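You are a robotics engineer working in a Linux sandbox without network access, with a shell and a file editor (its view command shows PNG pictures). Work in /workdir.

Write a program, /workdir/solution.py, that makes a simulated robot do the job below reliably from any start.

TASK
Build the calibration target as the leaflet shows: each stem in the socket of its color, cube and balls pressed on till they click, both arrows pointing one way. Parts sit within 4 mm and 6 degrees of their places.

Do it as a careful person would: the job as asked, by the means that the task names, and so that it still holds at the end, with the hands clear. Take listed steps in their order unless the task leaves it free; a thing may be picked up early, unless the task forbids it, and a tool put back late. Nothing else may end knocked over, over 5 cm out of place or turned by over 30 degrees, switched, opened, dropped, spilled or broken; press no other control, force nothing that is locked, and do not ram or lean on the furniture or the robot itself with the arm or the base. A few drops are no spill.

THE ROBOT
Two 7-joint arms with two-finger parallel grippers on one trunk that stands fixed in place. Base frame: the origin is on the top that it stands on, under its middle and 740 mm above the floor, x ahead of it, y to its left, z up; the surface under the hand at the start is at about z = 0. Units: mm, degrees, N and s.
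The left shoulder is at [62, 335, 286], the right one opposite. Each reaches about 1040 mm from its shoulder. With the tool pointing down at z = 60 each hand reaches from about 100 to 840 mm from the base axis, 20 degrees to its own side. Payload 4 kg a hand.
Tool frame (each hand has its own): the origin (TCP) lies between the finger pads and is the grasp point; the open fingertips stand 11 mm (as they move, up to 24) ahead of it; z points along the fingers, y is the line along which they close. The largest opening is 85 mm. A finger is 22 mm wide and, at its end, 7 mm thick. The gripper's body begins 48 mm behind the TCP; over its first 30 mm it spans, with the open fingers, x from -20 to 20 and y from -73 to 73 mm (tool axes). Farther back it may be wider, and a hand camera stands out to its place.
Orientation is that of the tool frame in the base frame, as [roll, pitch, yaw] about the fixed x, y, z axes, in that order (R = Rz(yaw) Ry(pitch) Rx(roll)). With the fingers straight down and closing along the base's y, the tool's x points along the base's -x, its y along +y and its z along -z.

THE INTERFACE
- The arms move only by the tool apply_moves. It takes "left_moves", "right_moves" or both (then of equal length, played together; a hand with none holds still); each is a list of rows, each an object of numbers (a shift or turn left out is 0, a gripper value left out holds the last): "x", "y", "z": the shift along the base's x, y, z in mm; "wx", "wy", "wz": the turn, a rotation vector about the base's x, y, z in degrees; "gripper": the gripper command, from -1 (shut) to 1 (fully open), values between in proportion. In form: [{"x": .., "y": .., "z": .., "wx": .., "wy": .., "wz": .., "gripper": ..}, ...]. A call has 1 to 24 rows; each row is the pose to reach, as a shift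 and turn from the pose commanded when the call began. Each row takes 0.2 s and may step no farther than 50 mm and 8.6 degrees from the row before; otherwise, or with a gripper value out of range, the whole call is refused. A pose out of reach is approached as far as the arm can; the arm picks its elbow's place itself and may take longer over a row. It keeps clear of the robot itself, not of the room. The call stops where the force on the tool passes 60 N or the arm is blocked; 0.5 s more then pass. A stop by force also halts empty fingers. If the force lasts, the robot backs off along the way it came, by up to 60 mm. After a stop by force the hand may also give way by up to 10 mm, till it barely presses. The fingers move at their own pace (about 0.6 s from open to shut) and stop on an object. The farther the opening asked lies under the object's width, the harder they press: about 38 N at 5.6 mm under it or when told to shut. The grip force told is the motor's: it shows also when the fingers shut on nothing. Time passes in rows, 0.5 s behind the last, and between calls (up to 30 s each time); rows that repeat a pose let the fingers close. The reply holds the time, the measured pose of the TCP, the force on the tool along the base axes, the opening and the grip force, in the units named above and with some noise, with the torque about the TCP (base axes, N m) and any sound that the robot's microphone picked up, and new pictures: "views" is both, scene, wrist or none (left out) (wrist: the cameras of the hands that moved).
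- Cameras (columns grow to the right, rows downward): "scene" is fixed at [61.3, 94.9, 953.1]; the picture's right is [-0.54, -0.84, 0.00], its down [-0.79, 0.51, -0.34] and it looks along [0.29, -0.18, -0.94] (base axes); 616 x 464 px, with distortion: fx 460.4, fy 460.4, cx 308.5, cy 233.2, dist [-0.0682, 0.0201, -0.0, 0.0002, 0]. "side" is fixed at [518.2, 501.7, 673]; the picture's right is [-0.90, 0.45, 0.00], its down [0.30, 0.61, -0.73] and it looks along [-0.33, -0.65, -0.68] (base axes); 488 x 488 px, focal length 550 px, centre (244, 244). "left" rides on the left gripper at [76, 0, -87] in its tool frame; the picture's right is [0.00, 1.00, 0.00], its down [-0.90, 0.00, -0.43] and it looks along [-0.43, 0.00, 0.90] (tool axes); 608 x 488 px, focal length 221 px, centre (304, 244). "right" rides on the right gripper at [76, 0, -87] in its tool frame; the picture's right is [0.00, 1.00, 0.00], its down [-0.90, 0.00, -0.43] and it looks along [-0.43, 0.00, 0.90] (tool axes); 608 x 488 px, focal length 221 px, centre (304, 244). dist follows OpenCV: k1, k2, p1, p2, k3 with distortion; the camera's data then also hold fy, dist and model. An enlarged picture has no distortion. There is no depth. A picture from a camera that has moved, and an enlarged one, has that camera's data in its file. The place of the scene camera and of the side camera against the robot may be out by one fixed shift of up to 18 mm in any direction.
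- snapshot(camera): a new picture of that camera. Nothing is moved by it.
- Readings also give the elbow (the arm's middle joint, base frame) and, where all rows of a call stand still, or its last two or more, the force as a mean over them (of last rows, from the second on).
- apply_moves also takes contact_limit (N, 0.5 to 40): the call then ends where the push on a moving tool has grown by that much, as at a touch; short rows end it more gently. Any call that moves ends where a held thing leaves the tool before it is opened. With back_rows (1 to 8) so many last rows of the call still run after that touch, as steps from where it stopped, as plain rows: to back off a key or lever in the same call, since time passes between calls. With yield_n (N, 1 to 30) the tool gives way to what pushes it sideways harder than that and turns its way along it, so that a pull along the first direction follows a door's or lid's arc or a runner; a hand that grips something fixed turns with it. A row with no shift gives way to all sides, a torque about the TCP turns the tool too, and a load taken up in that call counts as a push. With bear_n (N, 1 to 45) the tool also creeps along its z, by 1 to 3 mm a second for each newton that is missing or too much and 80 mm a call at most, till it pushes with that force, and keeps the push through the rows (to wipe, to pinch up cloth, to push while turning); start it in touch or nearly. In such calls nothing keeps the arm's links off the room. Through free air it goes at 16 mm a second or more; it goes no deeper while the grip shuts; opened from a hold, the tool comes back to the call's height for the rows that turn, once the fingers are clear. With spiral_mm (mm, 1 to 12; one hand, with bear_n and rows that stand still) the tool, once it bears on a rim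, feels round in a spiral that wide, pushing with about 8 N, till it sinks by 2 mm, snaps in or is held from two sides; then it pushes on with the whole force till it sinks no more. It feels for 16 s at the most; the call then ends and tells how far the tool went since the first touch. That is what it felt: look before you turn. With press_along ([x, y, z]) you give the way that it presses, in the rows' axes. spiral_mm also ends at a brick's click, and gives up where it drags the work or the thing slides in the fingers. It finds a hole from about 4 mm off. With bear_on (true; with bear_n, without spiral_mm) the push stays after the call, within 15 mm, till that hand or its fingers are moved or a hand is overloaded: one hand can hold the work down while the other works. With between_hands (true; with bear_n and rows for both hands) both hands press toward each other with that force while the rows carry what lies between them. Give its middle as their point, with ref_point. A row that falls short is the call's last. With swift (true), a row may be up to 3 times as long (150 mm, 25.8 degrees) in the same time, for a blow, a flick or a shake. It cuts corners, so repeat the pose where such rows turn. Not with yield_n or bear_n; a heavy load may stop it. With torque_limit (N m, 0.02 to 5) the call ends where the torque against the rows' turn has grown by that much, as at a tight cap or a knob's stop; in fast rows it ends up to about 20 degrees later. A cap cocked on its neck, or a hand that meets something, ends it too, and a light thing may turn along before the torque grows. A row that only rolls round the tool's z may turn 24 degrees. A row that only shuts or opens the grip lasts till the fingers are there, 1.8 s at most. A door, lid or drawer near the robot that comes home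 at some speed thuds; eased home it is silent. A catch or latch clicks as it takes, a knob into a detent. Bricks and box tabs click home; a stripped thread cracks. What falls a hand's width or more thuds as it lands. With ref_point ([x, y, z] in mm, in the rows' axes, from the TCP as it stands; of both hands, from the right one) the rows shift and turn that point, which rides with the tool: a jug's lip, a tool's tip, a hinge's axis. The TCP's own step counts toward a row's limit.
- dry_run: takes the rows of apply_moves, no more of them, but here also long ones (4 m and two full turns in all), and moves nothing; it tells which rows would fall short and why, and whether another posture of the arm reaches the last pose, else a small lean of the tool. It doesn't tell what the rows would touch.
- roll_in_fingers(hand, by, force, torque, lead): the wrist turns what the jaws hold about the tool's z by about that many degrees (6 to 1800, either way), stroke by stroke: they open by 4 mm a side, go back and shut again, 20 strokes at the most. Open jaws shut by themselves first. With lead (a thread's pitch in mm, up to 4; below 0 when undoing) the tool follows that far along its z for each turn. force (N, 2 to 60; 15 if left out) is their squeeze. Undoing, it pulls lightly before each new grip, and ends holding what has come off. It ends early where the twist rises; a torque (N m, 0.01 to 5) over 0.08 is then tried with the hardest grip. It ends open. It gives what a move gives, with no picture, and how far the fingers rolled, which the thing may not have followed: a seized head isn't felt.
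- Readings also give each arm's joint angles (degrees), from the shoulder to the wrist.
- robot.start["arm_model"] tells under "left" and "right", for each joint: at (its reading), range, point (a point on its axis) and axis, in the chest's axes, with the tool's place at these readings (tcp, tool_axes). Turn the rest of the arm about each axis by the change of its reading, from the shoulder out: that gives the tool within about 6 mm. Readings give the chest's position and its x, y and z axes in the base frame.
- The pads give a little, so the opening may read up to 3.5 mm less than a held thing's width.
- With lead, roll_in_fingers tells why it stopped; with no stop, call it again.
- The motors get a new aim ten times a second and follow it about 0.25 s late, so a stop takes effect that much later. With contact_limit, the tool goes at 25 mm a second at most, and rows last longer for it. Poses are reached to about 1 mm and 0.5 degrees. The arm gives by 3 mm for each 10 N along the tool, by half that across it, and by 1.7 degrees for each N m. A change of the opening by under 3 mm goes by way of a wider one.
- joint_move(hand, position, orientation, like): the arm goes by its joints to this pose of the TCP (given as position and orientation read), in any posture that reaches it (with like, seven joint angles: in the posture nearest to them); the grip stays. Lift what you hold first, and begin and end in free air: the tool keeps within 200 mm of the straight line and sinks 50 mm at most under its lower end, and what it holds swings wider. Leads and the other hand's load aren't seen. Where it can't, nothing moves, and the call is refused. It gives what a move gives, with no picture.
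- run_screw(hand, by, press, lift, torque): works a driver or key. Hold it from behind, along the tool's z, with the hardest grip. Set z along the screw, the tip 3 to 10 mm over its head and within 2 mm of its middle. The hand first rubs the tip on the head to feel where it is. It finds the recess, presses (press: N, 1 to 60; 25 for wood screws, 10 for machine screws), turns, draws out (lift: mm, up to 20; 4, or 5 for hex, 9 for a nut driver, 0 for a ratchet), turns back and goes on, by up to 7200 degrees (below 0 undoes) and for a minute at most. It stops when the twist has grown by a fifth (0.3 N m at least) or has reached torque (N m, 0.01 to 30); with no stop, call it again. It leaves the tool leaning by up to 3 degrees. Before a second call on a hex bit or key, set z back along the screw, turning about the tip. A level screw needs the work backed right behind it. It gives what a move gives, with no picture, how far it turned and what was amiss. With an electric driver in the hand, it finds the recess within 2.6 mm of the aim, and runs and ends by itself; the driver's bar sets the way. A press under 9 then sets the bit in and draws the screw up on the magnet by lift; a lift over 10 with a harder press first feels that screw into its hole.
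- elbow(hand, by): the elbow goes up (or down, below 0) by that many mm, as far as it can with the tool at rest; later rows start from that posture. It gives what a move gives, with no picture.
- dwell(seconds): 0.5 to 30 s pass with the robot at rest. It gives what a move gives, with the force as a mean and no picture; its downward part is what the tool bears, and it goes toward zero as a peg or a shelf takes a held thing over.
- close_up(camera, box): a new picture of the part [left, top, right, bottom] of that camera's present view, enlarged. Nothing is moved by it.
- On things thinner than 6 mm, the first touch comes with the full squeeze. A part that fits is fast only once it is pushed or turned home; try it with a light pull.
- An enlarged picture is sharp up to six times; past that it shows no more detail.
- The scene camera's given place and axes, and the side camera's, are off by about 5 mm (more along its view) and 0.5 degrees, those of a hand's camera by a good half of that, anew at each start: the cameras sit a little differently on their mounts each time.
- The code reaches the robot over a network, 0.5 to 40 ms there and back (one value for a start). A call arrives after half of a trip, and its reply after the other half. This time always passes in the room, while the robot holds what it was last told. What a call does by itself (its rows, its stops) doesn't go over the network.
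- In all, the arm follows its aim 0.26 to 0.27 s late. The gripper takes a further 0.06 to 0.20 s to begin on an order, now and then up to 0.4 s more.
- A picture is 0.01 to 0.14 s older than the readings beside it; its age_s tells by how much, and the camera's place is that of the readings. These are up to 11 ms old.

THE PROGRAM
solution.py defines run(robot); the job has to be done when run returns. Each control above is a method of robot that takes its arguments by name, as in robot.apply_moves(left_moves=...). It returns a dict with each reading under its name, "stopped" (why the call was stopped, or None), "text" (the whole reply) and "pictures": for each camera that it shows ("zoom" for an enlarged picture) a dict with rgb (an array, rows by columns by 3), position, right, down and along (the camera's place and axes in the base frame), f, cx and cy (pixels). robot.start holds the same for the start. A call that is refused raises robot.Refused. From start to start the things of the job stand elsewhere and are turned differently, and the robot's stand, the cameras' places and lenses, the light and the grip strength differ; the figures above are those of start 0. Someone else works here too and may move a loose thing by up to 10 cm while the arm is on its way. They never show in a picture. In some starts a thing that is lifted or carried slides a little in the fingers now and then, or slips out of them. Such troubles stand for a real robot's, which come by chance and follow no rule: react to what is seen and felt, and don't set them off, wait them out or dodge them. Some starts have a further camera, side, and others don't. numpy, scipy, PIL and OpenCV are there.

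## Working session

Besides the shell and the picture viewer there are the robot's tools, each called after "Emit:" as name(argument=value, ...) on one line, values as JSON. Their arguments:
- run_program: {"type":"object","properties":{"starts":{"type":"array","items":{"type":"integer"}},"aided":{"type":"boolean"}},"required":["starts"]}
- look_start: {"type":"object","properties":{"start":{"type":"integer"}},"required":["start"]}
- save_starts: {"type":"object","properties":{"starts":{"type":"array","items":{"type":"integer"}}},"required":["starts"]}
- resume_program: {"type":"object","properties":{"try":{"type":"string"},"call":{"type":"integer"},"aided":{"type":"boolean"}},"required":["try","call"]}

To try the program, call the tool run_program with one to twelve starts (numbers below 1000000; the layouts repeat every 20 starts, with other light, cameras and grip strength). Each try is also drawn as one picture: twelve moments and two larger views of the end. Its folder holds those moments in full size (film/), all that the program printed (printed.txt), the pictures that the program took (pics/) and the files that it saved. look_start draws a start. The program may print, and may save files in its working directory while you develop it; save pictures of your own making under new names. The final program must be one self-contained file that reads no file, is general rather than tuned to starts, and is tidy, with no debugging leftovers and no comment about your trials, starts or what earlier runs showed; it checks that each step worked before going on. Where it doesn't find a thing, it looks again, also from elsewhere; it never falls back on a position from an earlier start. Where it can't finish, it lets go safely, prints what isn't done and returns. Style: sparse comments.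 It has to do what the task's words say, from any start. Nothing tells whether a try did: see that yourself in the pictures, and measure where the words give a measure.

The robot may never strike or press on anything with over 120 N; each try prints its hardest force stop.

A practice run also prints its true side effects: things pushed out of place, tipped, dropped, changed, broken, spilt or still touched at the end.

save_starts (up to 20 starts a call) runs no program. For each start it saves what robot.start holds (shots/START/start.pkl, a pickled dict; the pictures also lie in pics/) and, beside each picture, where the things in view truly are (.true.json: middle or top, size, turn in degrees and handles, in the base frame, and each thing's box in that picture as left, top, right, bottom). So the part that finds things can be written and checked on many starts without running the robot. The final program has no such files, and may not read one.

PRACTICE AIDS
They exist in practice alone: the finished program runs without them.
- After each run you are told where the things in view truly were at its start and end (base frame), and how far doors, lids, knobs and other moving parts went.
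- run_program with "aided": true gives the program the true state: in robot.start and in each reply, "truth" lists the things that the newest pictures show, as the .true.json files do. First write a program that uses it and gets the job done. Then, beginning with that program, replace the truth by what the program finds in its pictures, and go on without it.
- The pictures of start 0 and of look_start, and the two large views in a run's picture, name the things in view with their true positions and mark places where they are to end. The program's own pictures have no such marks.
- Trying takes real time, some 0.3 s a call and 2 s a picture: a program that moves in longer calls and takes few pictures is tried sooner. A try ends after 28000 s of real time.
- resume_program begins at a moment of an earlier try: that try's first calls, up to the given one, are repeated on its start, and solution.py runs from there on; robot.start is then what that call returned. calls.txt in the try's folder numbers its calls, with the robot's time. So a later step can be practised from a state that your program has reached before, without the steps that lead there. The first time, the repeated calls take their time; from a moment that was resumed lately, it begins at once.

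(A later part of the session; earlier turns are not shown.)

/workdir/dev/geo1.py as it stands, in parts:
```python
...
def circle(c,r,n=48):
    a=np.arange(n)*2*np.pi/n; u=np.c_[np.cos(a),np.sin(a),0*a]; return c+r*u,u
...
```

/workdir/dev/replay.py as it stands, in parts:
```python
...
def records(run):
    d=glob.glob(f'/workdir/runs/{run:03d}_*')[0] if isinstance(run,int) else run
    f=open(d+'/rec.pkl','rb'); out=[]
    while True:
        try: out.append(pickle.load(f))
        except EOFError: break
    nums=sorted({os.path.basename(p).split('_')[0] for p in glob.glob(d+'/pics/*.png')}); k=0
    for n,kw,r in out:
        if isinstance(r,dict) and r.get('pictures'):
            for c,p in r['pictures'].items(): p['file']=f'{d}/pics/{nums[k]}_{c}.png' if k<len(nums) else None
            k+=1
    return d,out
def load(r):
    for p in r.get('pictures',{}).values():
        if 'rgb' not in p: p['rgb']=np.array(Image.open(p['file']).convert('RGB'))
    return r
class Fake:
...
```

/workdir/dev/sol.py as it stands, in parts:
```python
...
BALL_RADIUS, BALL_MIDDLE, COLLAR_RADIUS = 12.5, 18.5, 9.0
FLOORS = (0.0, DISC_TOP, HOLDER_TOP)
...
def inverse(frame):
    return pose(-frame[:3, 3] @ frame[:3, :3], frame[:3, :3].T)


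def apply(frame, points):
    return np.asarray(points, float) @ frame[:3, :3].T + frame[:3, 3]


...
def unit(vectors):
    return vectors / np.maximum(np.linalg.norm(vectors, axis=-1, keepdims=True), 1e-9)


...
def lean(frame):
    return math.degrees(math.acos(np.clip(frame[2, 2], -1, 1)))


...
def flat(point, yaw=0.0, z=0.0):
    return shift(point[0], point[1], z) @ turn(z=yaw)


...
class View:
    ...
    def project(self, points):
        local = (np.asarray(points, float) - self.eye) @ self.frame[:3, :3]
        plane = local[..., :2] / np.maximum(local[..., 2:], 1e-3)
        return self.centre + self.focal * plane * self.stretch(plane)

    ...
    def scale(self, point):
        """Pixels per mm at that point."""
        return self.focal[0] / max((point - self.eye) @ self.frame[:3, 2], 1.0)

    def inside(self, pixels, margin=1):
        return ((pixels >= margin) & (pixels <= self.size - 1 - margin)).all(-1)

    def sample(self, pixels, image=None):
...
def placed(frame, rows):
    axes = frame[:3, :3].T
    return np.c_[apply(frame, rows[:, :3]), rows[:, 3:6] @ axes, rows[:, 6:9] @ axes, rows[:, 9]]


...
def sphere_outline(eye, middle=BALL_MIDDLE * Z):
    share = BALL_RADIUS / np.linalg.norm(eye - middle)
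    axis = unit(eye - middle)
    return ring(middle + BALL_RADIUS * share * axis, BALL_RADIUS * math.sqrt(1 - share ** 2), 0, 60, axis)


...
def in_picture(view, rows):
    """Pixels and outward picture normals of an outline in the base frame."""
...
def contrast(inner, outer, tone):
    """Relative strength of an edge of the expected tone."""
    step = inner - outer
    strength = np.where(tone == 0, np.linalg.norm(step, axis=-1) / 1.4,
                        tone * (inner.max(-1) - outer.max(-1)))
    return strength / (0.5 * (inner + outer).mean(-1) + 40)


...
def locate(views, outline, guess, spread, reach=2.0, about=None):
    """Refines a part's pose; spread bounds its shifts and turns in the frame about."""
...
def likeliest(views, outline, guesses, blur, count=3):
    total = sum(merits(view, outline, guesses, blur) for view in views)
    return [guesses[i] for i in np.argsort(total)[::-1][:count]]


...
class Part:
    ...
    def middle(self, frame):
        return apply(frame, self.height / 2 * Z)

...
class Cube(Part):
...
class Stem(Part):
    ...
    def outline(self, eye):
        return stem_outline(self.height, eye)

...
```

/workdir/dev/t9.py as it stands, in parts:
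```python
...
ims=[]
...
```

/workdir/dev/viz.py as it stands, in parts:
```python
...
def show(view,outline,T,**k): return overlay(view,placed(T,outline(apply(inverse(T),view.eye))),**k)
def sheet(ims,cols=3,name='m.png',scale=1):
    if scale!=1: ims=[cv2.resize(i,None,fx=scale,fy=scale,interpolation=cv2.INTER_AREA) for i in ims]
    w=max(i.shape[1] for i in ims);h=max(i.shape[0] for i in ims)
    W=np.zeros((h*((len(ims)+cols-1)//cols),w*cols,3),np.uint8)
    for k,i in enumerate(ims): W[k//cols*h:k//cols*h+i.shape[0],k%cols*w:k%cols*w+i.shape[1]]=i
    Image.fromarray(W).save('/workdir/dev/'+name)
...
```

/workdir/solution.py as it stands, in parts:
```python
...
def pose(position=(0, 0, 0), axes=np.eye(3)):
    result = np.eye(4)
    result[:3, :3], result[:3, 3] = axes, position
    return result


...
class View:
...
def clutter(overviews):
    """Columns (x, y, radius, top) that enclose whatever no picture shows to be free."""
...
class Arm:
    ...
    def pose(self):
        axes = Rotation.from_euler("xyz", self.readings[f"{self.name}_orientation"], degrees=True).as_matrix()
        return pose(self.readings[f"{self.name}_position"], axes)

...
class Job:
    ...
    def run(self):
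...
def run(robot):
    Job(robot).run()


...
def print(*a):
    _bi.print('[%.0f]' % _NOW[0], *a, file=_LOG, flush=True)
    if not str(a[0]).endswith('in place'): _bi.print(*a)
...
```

```bash
cd /workdir/dev; nproc; free -g | head -2; cat > harvest.py <<'EOF'
"""harvest.py DIR : replays a run and pickles its surveys / examines / inspects with the truth to dev/sets/DIR.pkl"""
import sys,os,pickle,copy,types,io,contextlib,numpy as np,cv2
from replay import *
cv2.setNumThreads(1)
name=sys.argv[1]; d,recs=records('/workdir/runs/'+name)
os.makedirs('/tmp/h_'+name,exist_ok=True); os.chdir('/tmp/h_'+name)
text=open(d+'/solution.py').read().split('import pickle as _pk')[0]
m=types.ModuleType('m'); exec(compile(text,'solution','exec'),m.__dict__)
R=Fake(recs,1e9); VIEWS=[]; vi=m.View.__init__; OUT=[]
def init(s,pic,*a,**k):
    vi(s,pic,*a,**k); s.pic={k:v for k,v in pic.items() if k!='rgb'}; s.call=R.i; VIEWS.append(s)
m.View.__init__=init
def pack(vs): return [(v.pic,v.frame.copy()) for v in vs]
def truth(a,b):
    out={}
    for n,k,r in recs[a:b+1]:
        if isinstance(r,dict):
            for t in r.get('truth',[]): out[(t['name'],tuple(np.round(np.array(t['centre'])/6)))]=t
    return list(out.values())
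def state(j): return dict(base=j.base,parts=[(p.name,None if p.pose is None else p.pose.copy(),p.done,p.doubtful) for p in j.parts],clutter=j.clutter.copy(),body=j.body.copy(),table=j.table,mistaken=list(j.mistaken),mounts=[a.mount for a in j.arms])
def hook(kind,get):
    f=getattr(m.Job,kind)
    def g(j,*a):
        n,i,st,t=len(VIEWS),R.i,state(j),R.time; ok=False
        try: r=f(j,*a); ok=True; return r
        finally:
            part=get(a); vs=VIEWS[n:]
            OUT.append(dict(kind=kind,t=t,call=i,run=name,part=part and part.name,state=st,after=state(j),ok=ok,views=pack(vs),truth=truth(i+1,R.i)))
    setattr(m.Job,kind,g)
hook('survey',lambda a:a[0] if a else None); hook('examine',lambda a:a[0]); hook('inspect',lambda a:a[1])
with contextlib.redirect_stdout(io.StringIO()):
    try: m.Job(R).run()
    except End: pass
os.makedirs('/workdir/dev/sets',exist_ok=True); pickle.dump(OUT,open(f'/workdir/dev/sets/{name}.pkl','wb')); print(name,len(OUT),R.time)
EOF
ls ../runs | grep 019 | OMP_NUM_THREADS=1 OPENBLAS_NUM_THREADS=1 timeout 570 xargs -P 8 -n1 python3 harvest.py
```

```text
2
               total        used        free      shared  buff/cache   available
Mem:               3           0           3           0           0           3
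019_start25 29 704.7
019_start27 26 681.2
019_start30 35 881.0
019_start20 40 966.5Traceback (most recent call last):
  File "/workdir/dev/harvest.py", line 32, in <module>
    try: m.Job(R).run()
         ~~~~~~~~~~~~^^
  File "solution", line 1672, in _run_all
  File "solution", line 1528, in fit_part
  File "/workdir/dev/harvest.py", line 25, in g
    try: r=f(j,*a); ok=True; return r
           ~^^^^^^
  File "solution", line 1606, in _survey
  File "solution", line 1594, in g
  File "solution", line 1093, in survey
  File "solution", line 757, in look
  File "/workdir/dev/replay.py", line 31, in f
    s.time=r.get('time',s.time); return load(r)
                                        ~~~~^^^
  File "/workdir/dev/replay.py", line 19, in load
    if 'rgb' not in p: p['rgb']=np.array(Image.open(p['file']).convert('RGB'))
                                         ~~~~~~~~~~^^^^^^^^^^^
    fp = builtins.open(filename, "rb")
FileNotFoundError: [Errno 2] No such file or directory: '/workdir/runs/019_start35/pics/1001_right.png'
xargs: python3: terminated by signal 9
xargs: python3: terminated by signal 9
xargs: python3: terminated by signal 9
```

```bash
cd /workdir/dev; python3 - <<'EOF'
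s=open('replay.py').read()
s=s.replace("for p in glob.glob(d+'/pics/*.png')}); k=0","for p in glob.glob(d+'/pics/*.png')},key=int); k=0")
s=s.replace("""    for p in r.get('pictures',{}).values():
        if 'rgb' not in p: p['rgb']=np.array(Image.open(p['file']).convert('RGB'))
    return r""","""    if not r.get('pictures'): return r
    return dict(r,pictures={c:dict(p,rgb=np.array(Image.open(p['file']).convert('RGB'))) for c,p in r['pictures'].items()})""")
open('replay.py','w').write(s)
s=open('harvest.py').read()
s=s.replace("s.pic={k:v for k,v in pic.items() if k!='rgb'}; s.call=R.i; VIEWS.append(s)","s.pic={k:v for k,v in pic.items() if k!='rgb'}; VIEWS.append(s)\n    for k in range(max(0,len(VIEWS)-30),len(VIEWS)-20): VIEWS[k]=None")
s=s.replace("for v in vs]","for v in vs if v]")
open('harvest.py','w').write(s)
EOF
(for n in 32 34 35 38; do echo 019_start$n; done) | OMP_NUM_THREADS=1 OPENBLAS_NUM_THREADS=1 timeout 570 xargs -P 2 -n1 python3 harvest.py; ls -la sets; df -h /workdir | tail -1
```

```text
019_start34 35 831.8
019_start32 44 1046.8
019_start38 33 749.4
019_start35 69 1481.3
total 77064
drwxr-xr-x 2 agent agent     4096 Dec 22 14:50 .
drwxr-xr-x 7 agent agent     4096 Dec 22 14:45 ..
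-rw-r--r-- 1 agent agent 10867620 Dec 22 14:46 019_start20.pkl
-rw-r--r-- 1 agent agent  7021298 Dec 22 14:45 019_start25.pkl
-rw-r--r-- 1 agent agent  6249266 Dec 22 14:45 019_start27.pkl
-rw-r--r-- 1 agent agent  8851637 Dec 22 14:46 019_start30.pkl
-rw-r--r-- 1 agent agent 11256673 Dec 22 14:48 019_start32.pkl
-rw-r--r-- 1 agent agent  9144701 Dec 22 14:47 019_start34.pkl
-rw-r--r-- 1 agent agent 17446626 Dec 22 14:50 019_start35.pkl
-rw-r--r-- 1 agent agent  8045144 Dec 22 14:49 019_start38.pkl
/dev/vda        252G  2.7G   79G   4% /
```

```bash
cd /workdir/dev
cat > hs.py <<'EOF'
import pickle,glob,numpy as np,sol
from PIL import Image
from viz import *
def sets(kind=None,runs='*'):
    for f in sorted(glob.glob(f'/workdir/dev/sets/{runs}.pkl')):
        for e in pickle.load(open(f,'rb')):
            if kind in (None,e['kind']): yield e
def views(e): return [sol.View(dict(p,rgb=np.array(Image.open(p['file']).convert('RGB'))),f.copy()) for p,f in e['views']]
def tname(n): return 'marker ball' if n.startswith('ball') else 'code cube' if n=='cube' else n
def mkparts():
    stems=[sol.Stem(c) for c in sol.STEM_LENGTH]; return {p.name:p for p in [sol.Cube(),*stems,*map(sol.Ball,reversed(stems))]}
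def part_of(e):
    p=mkparts()[e['part']]
    for n,T,done,doubt in e['state']['parts']:
        if n==p.name: p.pose,p.doubtful=T,doubt
    return p
def true_near(e,c):
    ts=[t for t in e['truth'] if t['name']==tname(e['part'])]
    return min(ts,key=lambda t:np.hypot(*(np.array(t['centre'])-c)[:2]),default=None)
EOF
cat > t12.py <<'EOF'
from hs import *
for k,e in enumerate(sets('examine')):
    p=part_of(e); c=p.middle(p.pose); t=true_near(e,c)
    d=999 if t is None else np.hypot(*(np.array(t['centre'])-c)[:2])
    if d<70: print(k,e['run'][4:],int(e['t']),p.name[:16],'ok' if e['ok'] else 'FAIL',len(e['views']),'spot',c.round(),'d %.0f'%d,t['centre'],t['tilt'])
EOF
python3 t12.py; python3 -c "
from hs import *
e=next(sets('examine')); print(e['truth'][:3])"
```

```text
0 start20 357 ball on the yell ok 6 spot [ 390. -340.   16.] d 0 [390.0, -340.0, 11.0] 80
1 start20 393 ball on the yell ok 6 spot [ 390. -340.   12.] d 1 [391.0, -340.0, 11.0] 80
2 start20 450 ball on the yell ok 6 spot [ 288. -298.   12.] d 1 [287.0, -299.0, 11.0] 80
3 start20 593 ball on the yell ok 6 spot [ 287. -299.   11.] d 1 [288.0, -299.0, 11.0] 80
10 start25 200 yellow stem ok 6 spot [322.  18.  48.] d 22 [327.0, 39.0, 17.0] 71
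11 start25 255 yellow stem ok 6 spot [490. 240.   6.] d 2 [491.0, 239.0, 6.0] 90
12 start25 348 red stem FAIL 6 spot [ 351. -123.   48.] d 52 [321.0, -166.0, 12.0] 104
13 start25 395 red stem FAIL 6 spot [ 318. -160.   38.] d 7 [321.0, -166.0, 12.0] 104
15 start25 494 red stem FAIL 6 spot [ 320. -155.   38.] d 11 [321.0, -166.0, 12.0] 104
18 start27 187 blue stem ok 6 spot [428. -78.  12.] d 7 [430.0, -84.0, 15.0] 99
19 start27 252 blue stem ok 6 spot [198. -28.   6.] d 3 [196.0, -30.0, 6.0] 90
20 start27 388 yellow stem FAIL 6 spot [290.  52.  48.] d 22 [279.0, 72.0, 20.0] 66
21 start27 434 yellow stem FAIL 6 spot [275.  98.  48.] d 26 [279.0, 72.0, 20.0] 66
22 start27 477 yellow stem ok 6 spot [288.  52.  48.] d 21 [279.0, 72.0, 20.0] 66
23 start30 147 blue stem ok 6 spot [468. 170.  68.] d 25 [492.0, 176.0, 20.0] 105
24 start30 204 blue stem ok 6 spot [290. 200.   6.] d 1 [290.0, 201.0, 6.0] 90
26 start30 343 green stem FAIL 6 spot [90.  8. 58.] d 13 [97.0, -4.0, 6.0] 90
27 start30 384 green stem FAIL 6 spot [122.  -2.  58.] d 26 [97.0, -4.0, 6.0] 90
28 start30 449 green stem FAIL 6 spot [82.  2. 58.] d 16 [97.0, -4.0, 6.0] 90
29 start30 492 green stem FAIL 6 spot [135.  -5.  58.] d 38 [97.0, -4.0, 6.0] 90
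31 start30 635 yellow stem ok 6 spot [262. -50.  58.] d 1 [261.0, -51.0, 58.0] 0
32 start32 197 yellow stem FAIL 6 spot [ 309. -109.   58.] d 1 [309.0, -108.0, 58.0] 0
33 start32 248 yellow stem FAIL 6 spot [295. -82.  48.] d 29 [309.0, -108.0, 58.0] 0
35 start32 336 yellow stem FAIL 6 spot [ 302. -140.   12.] d 33 [309.0, -108.0, 58.0] 0
36 start32 379 yellow stem FAIL 6 spot [ 268. -150.   12.] d 59 [309.0, -108.0, 58.0] 0
37 start32 429 yellow stem ok 6 spot [ 295. -130.   48.] d 26 [309.0, -108.0, 58.0] 0
39 start32 669 ball on the blue ok 6 spot [ 470. -398.   16.] d 3 [467.0, -397.0, 11.0] 80
40 start32 722 ball on the blue ok 6 spot [ 468. -397.   12.] d 0 [468.0, -397.0, 11.0] 80
45 start34 404 ball on the gree ok 6 spot [408.  22.  16.] d 1 [407.0, 22.0, 11.0] 80
48 start34 625 ball on the blue FAIL 6 spot [ 312. -150.   16.] d 61 [336.0, -206.0, 108.0] 0
51 start34 775 ball on the blue FAIL 6 spot [ 310. -105.   16.] d 26 [331.0, -90.0, 88.0] 0
53 start35 130 cube ok 6 spot [205.  55.  20.] d 1 [206.0, 54.0, 20.0] 90
55 start35 438 cube ok 6 spot [150. 131.  20.] d 0 [150.0, 131.0, 20.0] 90
57 start35 698 ball on the red  FAIL 6 spot [366.  18.  88.] d 54 [368.0, -36.0, 11.0] 85
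58 start35 844 ball on the gree FAIL 6 spot [ 448. -120.   16.] d 5 [452.0, -123.0, 11.0] 80
59 start35 892 ball on the gree FAIL 6 spot [372. -38.  16.] d 5 [368.0, -36.0, 11.0] 85
60 start35 934 ball on the gree FAIL 6 spot [395.  78.  16.] d 63 [366.0, 133.0, 108.0] 0
62 start35 1044 ball on the gree FAIL 6 spot [322. -52.  16.] d 48 [368.0, -36.0, 11.0] 85
66 start35 1247 ball on the blue FAIL 6 spot [ 480. -155.   16.] d 43 [452.0, -123.0, 11.0] 80
69 start35 1382 ball on the blue FAIL 6 spot [305. -20.  16.] d 65 [368.0, -36.0, 11.0] 85
71 start38 107 blue stem ok 6 spot [ 271. -167.   78.] d 1 [270.0, -166.0, 78.0] 0
72 start38 351 ball on the gree FAIL 6 spot [ 192. -110.  127.] d 28 [211.0, -89.0, 25.0] 80
76 start38 578 ball on the blue FAIL 6 spot [305. -52.  16.] d 54 [329.0, -101.0, 88.0] 0
79 start38 719 ball on the blue FAIL 6 spot [265. -32.  16.] d 31 [234.0, -34.0, 108.0] 0
[{'name': 'target base', 'centre': [332.0, -90.0, 23.0], 'size': [176.0, 176.0, 46.0], 'yaw': 34.0, 'tilt': 0, 'foot_top_z': [0.0, 46.0]}, {'name': 'green stem', 'centre': [342.0, -21.0, 68.0], 'size': [12.0, 12.0, 104.0], 'yaw': -61.0, 'tilt': 0, 'foot_top_z': [16.0, 120.0]}, {'name': 'red stem', 'centre': [308.0, -154.0, 48.0], 'size': [12.0, 12.0, 64.0], 'yaw': -66.0, 'tilt': 0, 'foot_top_z': [16.0, 80.0]}]
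```

```bash
cd /workdir/dev; python3 - <<'EOF'
s=open('hs.py').read()
s=s.replace("for p,f in e['views']]","for p,f in e['views'] if '/000_' not in p['file']]")
open('hs.py','w').write(s)
EOF
cat > t13.py <<'EOF'
from hs import *
import sys
want=[int(a) for a in sys.argv[1:]]; ims=[]
for k,e in enumerate(sets('examine')):
    if k in want:
        p=part_of(e); t=true_near(e,p.middle(p.pose))
        for v in views(e):
            im=v.rgb.copy(); u=v.project(np.array(t['centre'])); cv2.circle(im,tuple(int(x) for x in u),5,(255,0,255),2); cv2.putText(im,str(k),(5,30),0,1,(0,255,255),2)
            ims.append(cv2.resize(im,(330,int(330*im.shape[0]/im.shape[1])),interpolation=cv2.INTER_AREA)[:300])
sheet(ims,6)
EOF
python3 t13.py 13 20 26 32 58 59 72 28
```

```text
(no output)
```

View /workdir/dev/m.png

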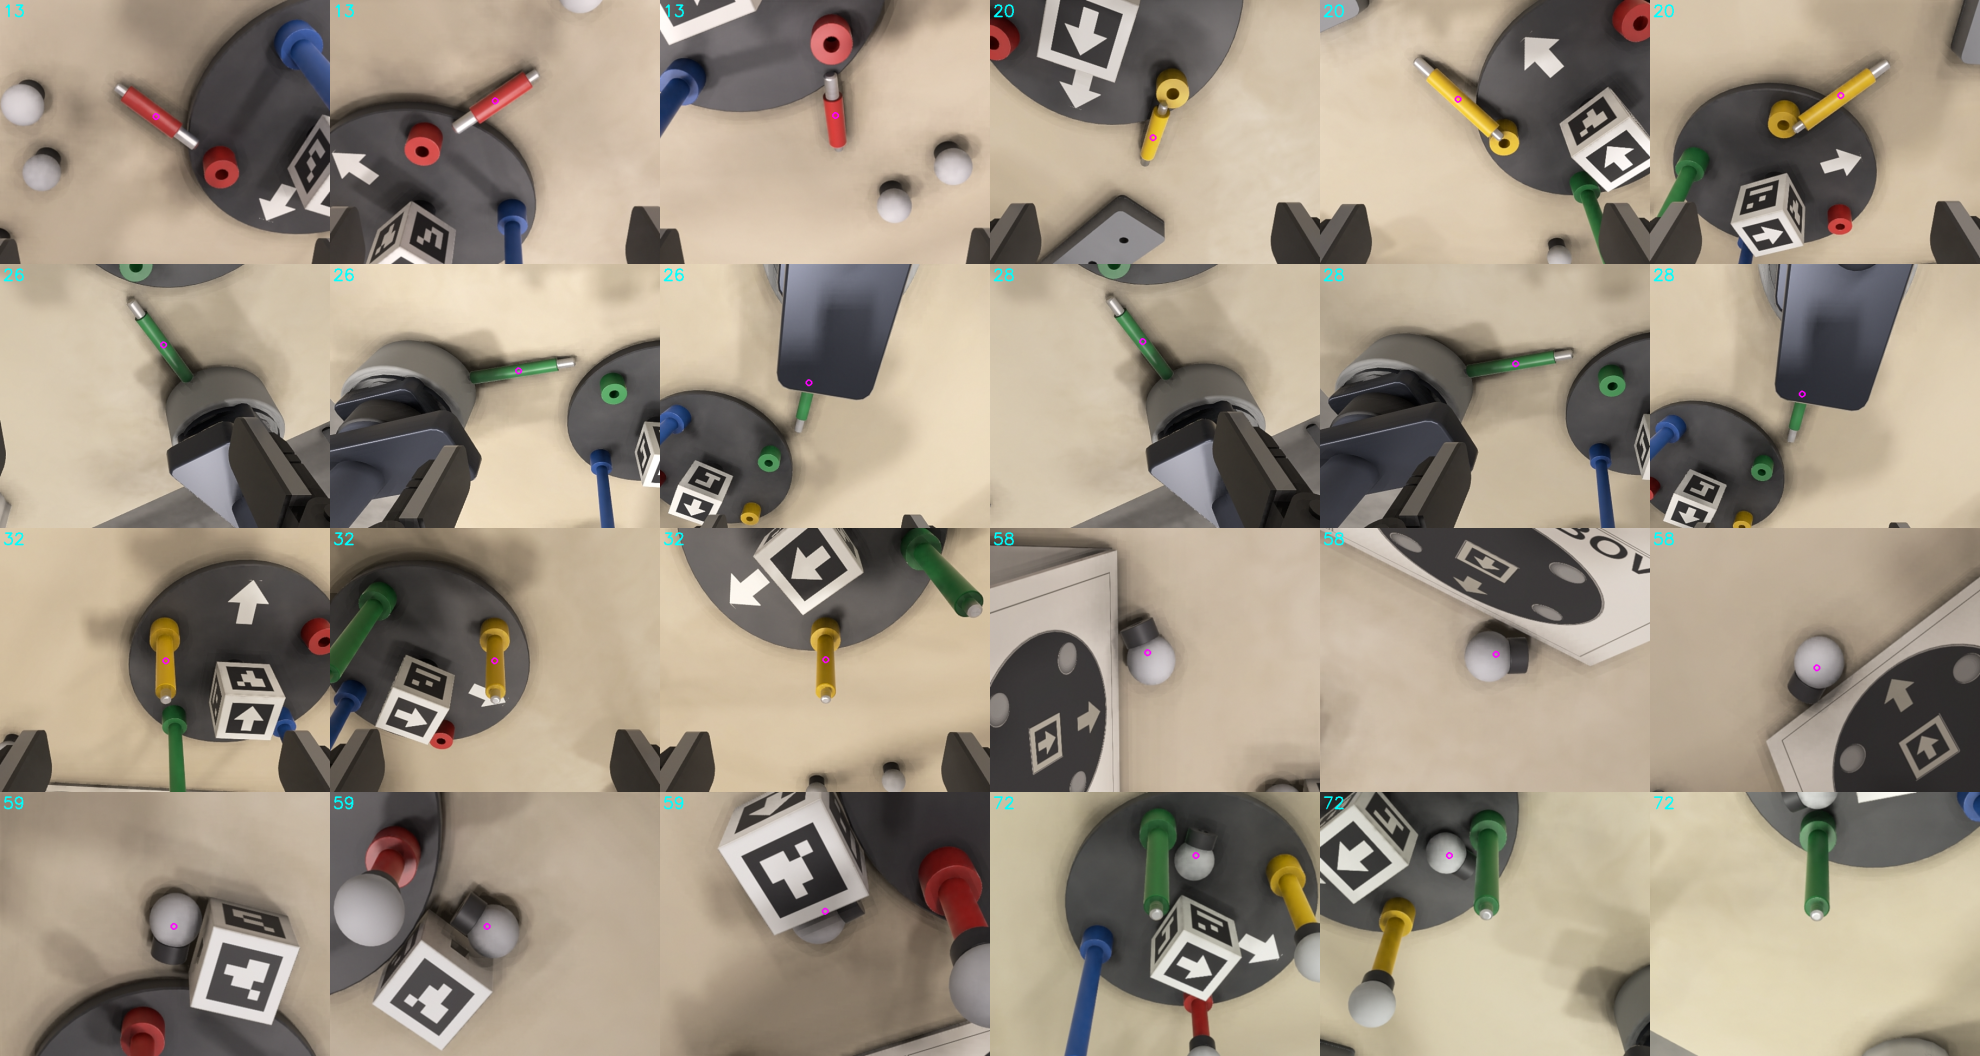

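```bash
cd /workdir/dev; cat > t14.py <<'EOF'
from hs import *
import sys,time
want=[int(a) for a in sys.argv[1:]]; ims=[]
for k,e in enumerate(sets('examine')):
    if k in want:
        p=part_of(e); spot=p.middle(p.pose); t=true_near(e,spot); vs=views(e); t0=time.time()
        guesses=p.guesses(vs,spot)
        fits=[locate(vs,p.outline,g,(2,2,2,4,4,4),2.0,pose(apply(g,p.hold*Z))) for g in (likeliest(vs,p.outline,guesses,1.0,6) if guesses else [])]
        T,s=max(fits,key=lambda f:f[1],default=(None,0))
        print(k,len(guesses),np.round([f[1] for f in fits],2),T is not None and (p.middle(T)-t['centre'],round(lean(T)),t['tilt']),'%.1fs'%(time.time()-t0))
        for v in vs:
            im=show(v,p.outline,T) if T is not None else v.rgb.copy(); cv2.putText(im,str(k),(5,30),0,1,(0,255,255),2)
            u=v.project(np.array(t['centre'])); r=int(v.scale(np.array(t['centre']))*(p.height/2+12)); 
            im=cv2.getRectSubPix(im,(2*r,2*r),(float(u[0]),float(u[1]))); ims.append(cv2.resize(im,(300,300)))
sheet(ims,6)
EOF
python3 t14.py 13 20 26 32 58 59
```

```text
13 82 [0.27 0.21 0.25 0.27 0.28 0.28] (array([ 9.83, 16.05, 14.53]), 95, 104) 0.7s
20 82 [0.28 0.27 0.29 0.31 0.27 0.26] (array([  6.01, -12.43,   8.47]), 96, 66) 0.7s
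26 82 [0.18 0.18 0.17 0.16 0.19 0.17] (array([ 81.2 , -33.23,  -9.5 ]), 15, 90) 0.7s
32 82 [0.45 0.44 0.45 0.41 0.41 0.44] (array([-0.09, -0.23, -1.37]), 2, 0) 0.7s
58 109 [0.33 0.33 0.35 0.3  0.31 0.27] (array([-2.19,  4.56,  5.8 ]), 47, 80) 1.6s
59 109 [0.29 0.32 0.26 0.35 0.34 0.33] (array([ 2.56, -4.38,  0.27]), 46, 85) 1.6s
```

View /workdir/dev/m.png

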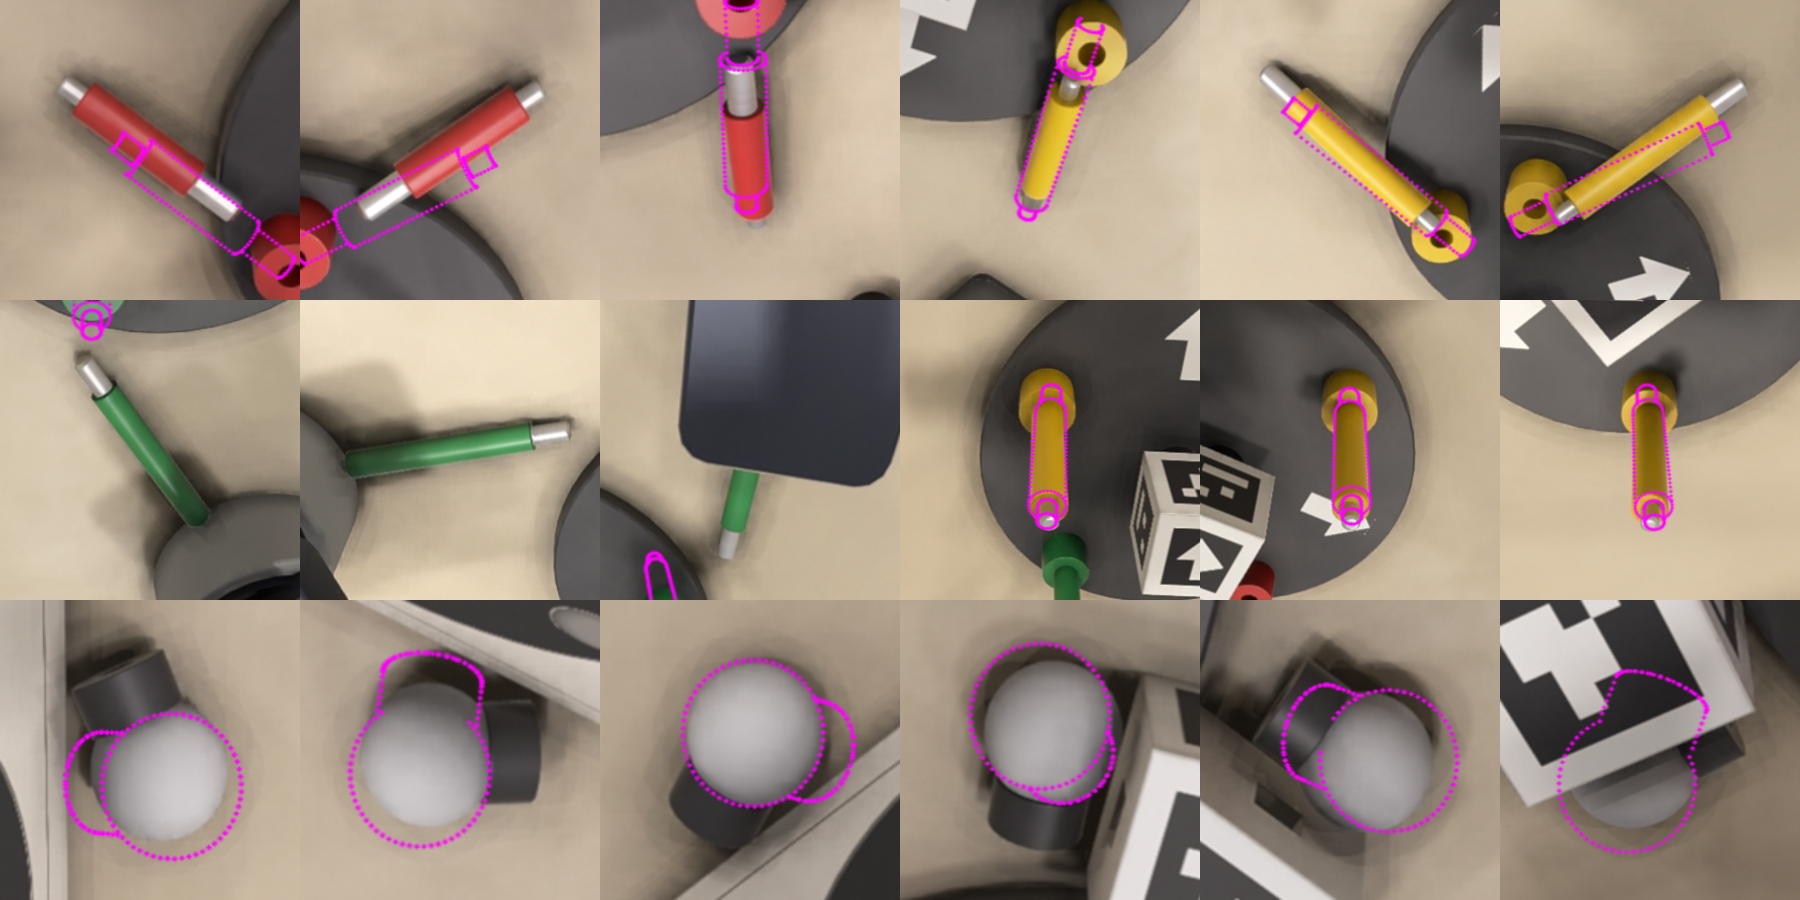

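```bash
cd /workdir/dev; cat > t15.py <<'EOF'
from hs import *
import sys,time
def merits2(view, outline, guesses, blur, cap=float(sys.argv[1])):
    width = max(1.0, blur * view.scale(guesses[0][:3, 3]))
    image = cv2.GaussianBlur(view.smooth, (0, 0), 0.5 * width)
    result, rows, seen_from = [], None, None
    for guess in guesses:
        eye = apply(inverse(guess), view.eye)
        if rows is None or unit(eye) @ seen_from < 0.995:
            rows, seen_from = outline(eye), unit(eye)
        pixels, normals = in_picture(view, placed(guess, rows))
        inner, outer = view.sample(np.array([pixels - width * normals, pixels + width * normals]), image)
        strength = np.tanh(contrast(inner, outer, rows[:, 9])/cap) * view.inside(pixels)
        result.append(strength.sum() / (len(rows) + 10))
    return np.array(result)
for k,e in enumerate(sets('examine')):
    if k in (0,2,39,45,58,59,72):
        p=part_of(e); spot=p.middle(p.pose); t=true_near(e,spot); vs=views(e); t0=time.time()
        heights = [spot[2] + 3] + [floor + rise for floor in FLOORS for rise in (BALL_RADIUS, BALL_MIDDLE)]
        o=np.arange(-30,31,2.5)
        G=[flat(spot[:2]+(x,y),z=z) for z in heights for x in o for y in o]
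        ol=partial(sphere_outline, middle=0 * Z)
        M=np.array([merits2(v,ol,G,1.5) for v in vs]); tot=M.sum(0); P=np.array([g[:3,3] for g in G]); out=[]
        for i in np.argsort(-tot):
            if all(np.linalg.norm(P[i]-P[j])>7 for j in out): out.append(i)
            if len(out)==5: break
        fits=[locate(vs,ol,G[i],(3,3,3,0,0,0),2.5) for i in out]
        print(k,t['centre'],[(tuple((f[:3,3]-t['centre']).round().astype(int).tolist()),round(float(tot[i]),2),round(float(s),2)) for i,(f,s) in zip(out,fits)],'%.1f'%(time.time()-t0))
EOF
python3 t15.py 0.3; python3 t15.py 0.08
```

```text
0 [390.0, -340.0, 11.0] [((2, -2, 1), 1.61, 0.78), ((-5, 3, 1), 1.47, 0.17), ((6, -1, 7), 1.23, 0.27), ((0, 3, 8), 1.22, 0.24), ((2, -7, 7), 1.14, 0.12)] 2.3
2 [287.0, -299.0, 11.0] [((3, -1, 1), 1.61, 0.75), ((-5, 4, 0), 1.44, 0.25), ((0, 4, 8), 1.2, 0.28), ((6, 0, 6), 1.12, 0.3), ((3, -5, 6), 1.08, 0.18)] 2.2
39 [467.0, -397.0, 11.0] [((3, 2, 1), 1.71, 0.75), ((-2, -5, 1), 1.45, 0.23), ((2, 6, 7), 1.34, 0.2), ((7, 2, 7), 1.28, 0.28), ((3, 2, 13), 1.22, 0.2)] 2.3
45 [407.0, 22.0, 11.0] [((3, -1, 1), 1.63, 0.72), ((-5, 1, 1), 1.47, 0.25), ((7, -2, 7), 1.3, 0.24), ((7, 3, 2), 1.26, 0.27), ((3, -6, 7), 1.25, 0.15)] 2.3
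58 [452.0, -123.0, 11.0] [((5, -4, 3), 1.52, 0.26), ((-2, 4, 2), 1.5, 0.3), ((0, -3, 9), 1.24, 0.27), ((8, -12, 1), 1.23, 0.14), ((15, -5, 13), 1.23, 0.14)] 2.3
59 [368.0, -36.0, 11.0] [((4, -6, 3), 1.71, 0.33), ((-27, 11, 29), 1.7, 0.17), ((-25, -9, 14), 1.65, 0.18), ((-24, 13, 21), 1.61, 0.19), ((-26, 4, 29), 1.59, 0.21)] 2.3
72 [211.0, -89.0, 25.0] [((3, -2, 1), 1.84, 0.64), ((-17, -21, -4), 1.73, 0.35), ((2, -6, 9), 1.68, 0.34), ((-18, -21, 0), 1.65, 0.38), ((-4, -5, 15), 1.63, 0.25)] 2.2
0 [390.0, -340.0, 11.0] [((2, -2, 1), 2.36, 0.78), ((-3, 3, 2), 2.27, 0.14), ((6, -2, 7), 2.16, 0.3), ((2, 2, 6), 2.14, 0.1), ((3, 0, 15), 2.04, 0.11)] 2.3
2 [287.0, -299.0, 11.0] [((3, -1, 1), 2.34, 0.75), ((-5, 4, 0), 2.24, 0.25), ((0, 4, 8), 2.08, 0.28), ((7, -1, 6), 2.02, 0.25), ((-4, -1, 6), 2.0, 0.15)] 2.3
39 [467.0, -397.0, 11.0] [((3, 2, 1), 2.39, 0.75), ((2, 6, 7), 2.28, 0.2), ((-2, -4, 4), 2.23, 0.25), ((4, 4, 14), 2.19, 0.29), ((-2, 7, 0), 2.13, 0.26)] 2.2
45 [407.0, 22.0, 11.0] [((3, -1, 1), 2.33, 0.72), ((-5, 1, 1), 2.27, 0.25), ((7, -2, 7), 2.24, 0.24), ((1, -2, 13), 2.16, 0.17), ((3, 2, 6), 2.15, 0.18)] 2.1
58 [452.0, -123.0, 11.0] [((-2, 3, 2), 2.35, 0.66), ((7, -7, 1), 2.24, 0.26), ((0, -3, 9), 2.11, 0.27), ((-7, 5, 9), 2.09, 0.23), ((8, -12, 8), 2.06, 0.2)] 2.3
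59 [368.0, -36.0, 11.0] [((4, -6, 3), 2.36, 0.33), ((0, -6, 7), 2.28, 0.28), ((-14, 11, 8), 2.25, 0.24), ((5, 1, 0), 2.22, 0.26), ((-3, -2, 14), 2.2, 0.13)] 2.3
72 [211.0, -89.0, 25.0] [((-18, -21, 0), 2.38, 0.38), ((-17, -21, -4), 2.36, 0.35), ((-18, -20, 12), 2.28, 0.27), ((-12, -18, 10), 2.24, 0.28), ((-16, -13, 9), 2.24, 0.24)] 2.3
```

```bash
cd /workdir/dev; cat > t15.py <<'EOF'
from hs import *
import sys,time
def merits2(view, rows, P, blur, cap, mode):
    width = max(1.0, blur * view.scale(P.mean(0)))
    image = cv2.GaussianBlur(view.smooth, (0, 0), 0.5 * width)
    res=[]
    for p in P.reshape(-1,int(len(o)),3):
        R=np.vstack([sphere_outline(view.eye-q,0*Z) for q in p[::8]]).reshape(-1,60,10)
        R=np.repeat(R,8,0)[:len(p)].copy(); R[...,:3]+=p[:,None]
        pixels, normals = in_picture(view, R.reshape(-1,10))
        tang=normals[:,::-1]*(1,-1)
        a,inner, outer,b,l,r = view.sample(np.array([pixels - 3*width * normals,pixels - width * normals, pixels + width * normals,pixels + 3*width * normals,pixels-width*tang,pixels+width*tang]), image)
        z=np.zeros(len(a)); c=contrast(inner, outer, z)
        if mode>=1: c=c-contrast(l,r,z)
        if mode>=2: c=c-0.5*(contrast(a,inner,z)+contrast(outer,b,z))
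        res.append((np.tanh(np.maximum(c,0)/cap)*view.inside(pixels)).reshape(len(p),60).mean(1))
    return np.concatenate(res)
for k,e in enumerate(sets('examine')):
    if k in (0,58,59,72):
        p=part_of(e); spot=p.middle(p.pose); t=true_near(e,spot); vs=views(e)
        for step,blur,cap,mode in ((1.5,.75,.08,0),(1.5,.75,.08,1),(1.5,.75,.08,2),(2.5,1.2,.08,2)):
            t0=time.time()
            heights = [floor + rise for floor in FLOORS[:2] for rise in (BALL_RADIUS, BALL_MIDDLE)]
            o=np.arange(-30,31,step)
            P=np.array([(*(spot[:2]+(x,y)),z) for z in heights for x in o for y in o])
            ol=partial(sphere_outline, middle=0 * Z)
            tot=sum(merits2(v,ol,P,blur,cap,mode) for v in vs); out=[]
            for i in np.argsort(-tot):
                if all(np.linalg.norm(P[i]-P[j])>5 for j in out): out.append(i)
                if len(out)==3: break
            fits=[locate(vs,ol,pose(P[i]),(3,3,3,0,0,0),step) for i in out]
            print(k,step,mode,[(tuple((f[:3,3]-t['centre']).round().astype(int).tolist()),round(float(tot[i]),2),round(float(s),2)) for i,(f,s) in zip(out,fits)],'%.1f'%(time.time()-t0))
EOF
python3 t15.py
```

```text
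0 1.5 0 [((2, -2, 1), 2.55, 0.78), ((6, -2, 7), 2.32, 0.27), ((-5, 4, 1), 2.24, 0.27)] 1.0
0 1.5 1 [((2, -2, 1), 2.12, 0.78), ((5, -2, 7), 1.78, 0.22), ((-5, 4, 1), 1.74, 0.27)] 1.1
0 1.5 2 [((2, -2, 1), 1.42, 0.78), ((6, -2, 7), 0.77, 0.27), ((-5, 4, 1), 0.75, 0.27)] 1.4
0 2.5 2 [((2, -2, 1), 1.37, 0.78), ((-5, 3, 1), 0.96, 0.17), ((4, -2, 5), 0.95, 0.33)] 0.6
58 1.5 0 [((-2, 3, 2), 2.49, 0.65), ((-1, 4, 5), 2.22, 0.35), ((7, -6, 1), 2.12, 0.24)] 0.9
58 1.5 1 [((-2, 4, 1), 2.11, 0.3), ((-1, 4, 5), 1.84, 0.35), ((-5, 6, 13), 1.64, 0.29)] 1.1
58 1.5 2 [((-2, 3, 2), 1.27, 0.65), ((-3, 4, 7), 0.78, 0.28), ((-5, 6, 13), 0.56, 0.29)] 1.5
58 2.5 2 [((-2, 3, 2), 1.12, 0.66), ((-2, 5, 4), 1.05, 0.27), ((-6, 3, 8), 0.66, 0.21)] 0.6
59 1.5 0 [((3, -6, 1), 2.36, 0.32), ((4, -7, 7), 2.28, 0.23), ((6, -2, 1), 2.21, 0.28)] 1.0
59 1.5 1 [((4, -6, 7), 1.89, 0.27), ((3, -6, 1), 1.88, 0.32), ((6, -2, 1), 1.66, 0.28)] 1.1
59 1.5 2 [((0, -3, 1), 1.24, 0.66), ((4, -7, 7), 0.87, 0.23), ((-25, -9, 14), 0.83, 0.22)] 1.4
59 2.5 2 [((4, -6, 5), 1.15, 0.27), ((4, -6, 3), 1.08, 0.33), ((0, -3, 1), 0.97, 0.66)] 0.6
72 1.5 0 [((-19, -21, 0), 2.37, 0.38), ((-18, -21, -4), 2.3, 0.29), ((3, -2, 1), 2.2, 0.64)] 0.9
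72 1.5 1 [((3, -2, 1), 2.04, 0.64), ((-19, -21, 0), 1.78, 0.38), ((-19, -20, -5), 1.72, 0.34)] 1.1
72 1.5 2 [((3, -2, 1), 1.86, 0.64), ((3, 1, -5), 0.94, 0.35), ((3, -4, 6), 0.89, 0.35)] 1.4
72 2.5 2 [((3, -2, 1), 1.65, 0.64), ((3, -3, 5), 1.15, 0.39), ((-19, -20, -5), 1.02, 0.32)] 0.6
```

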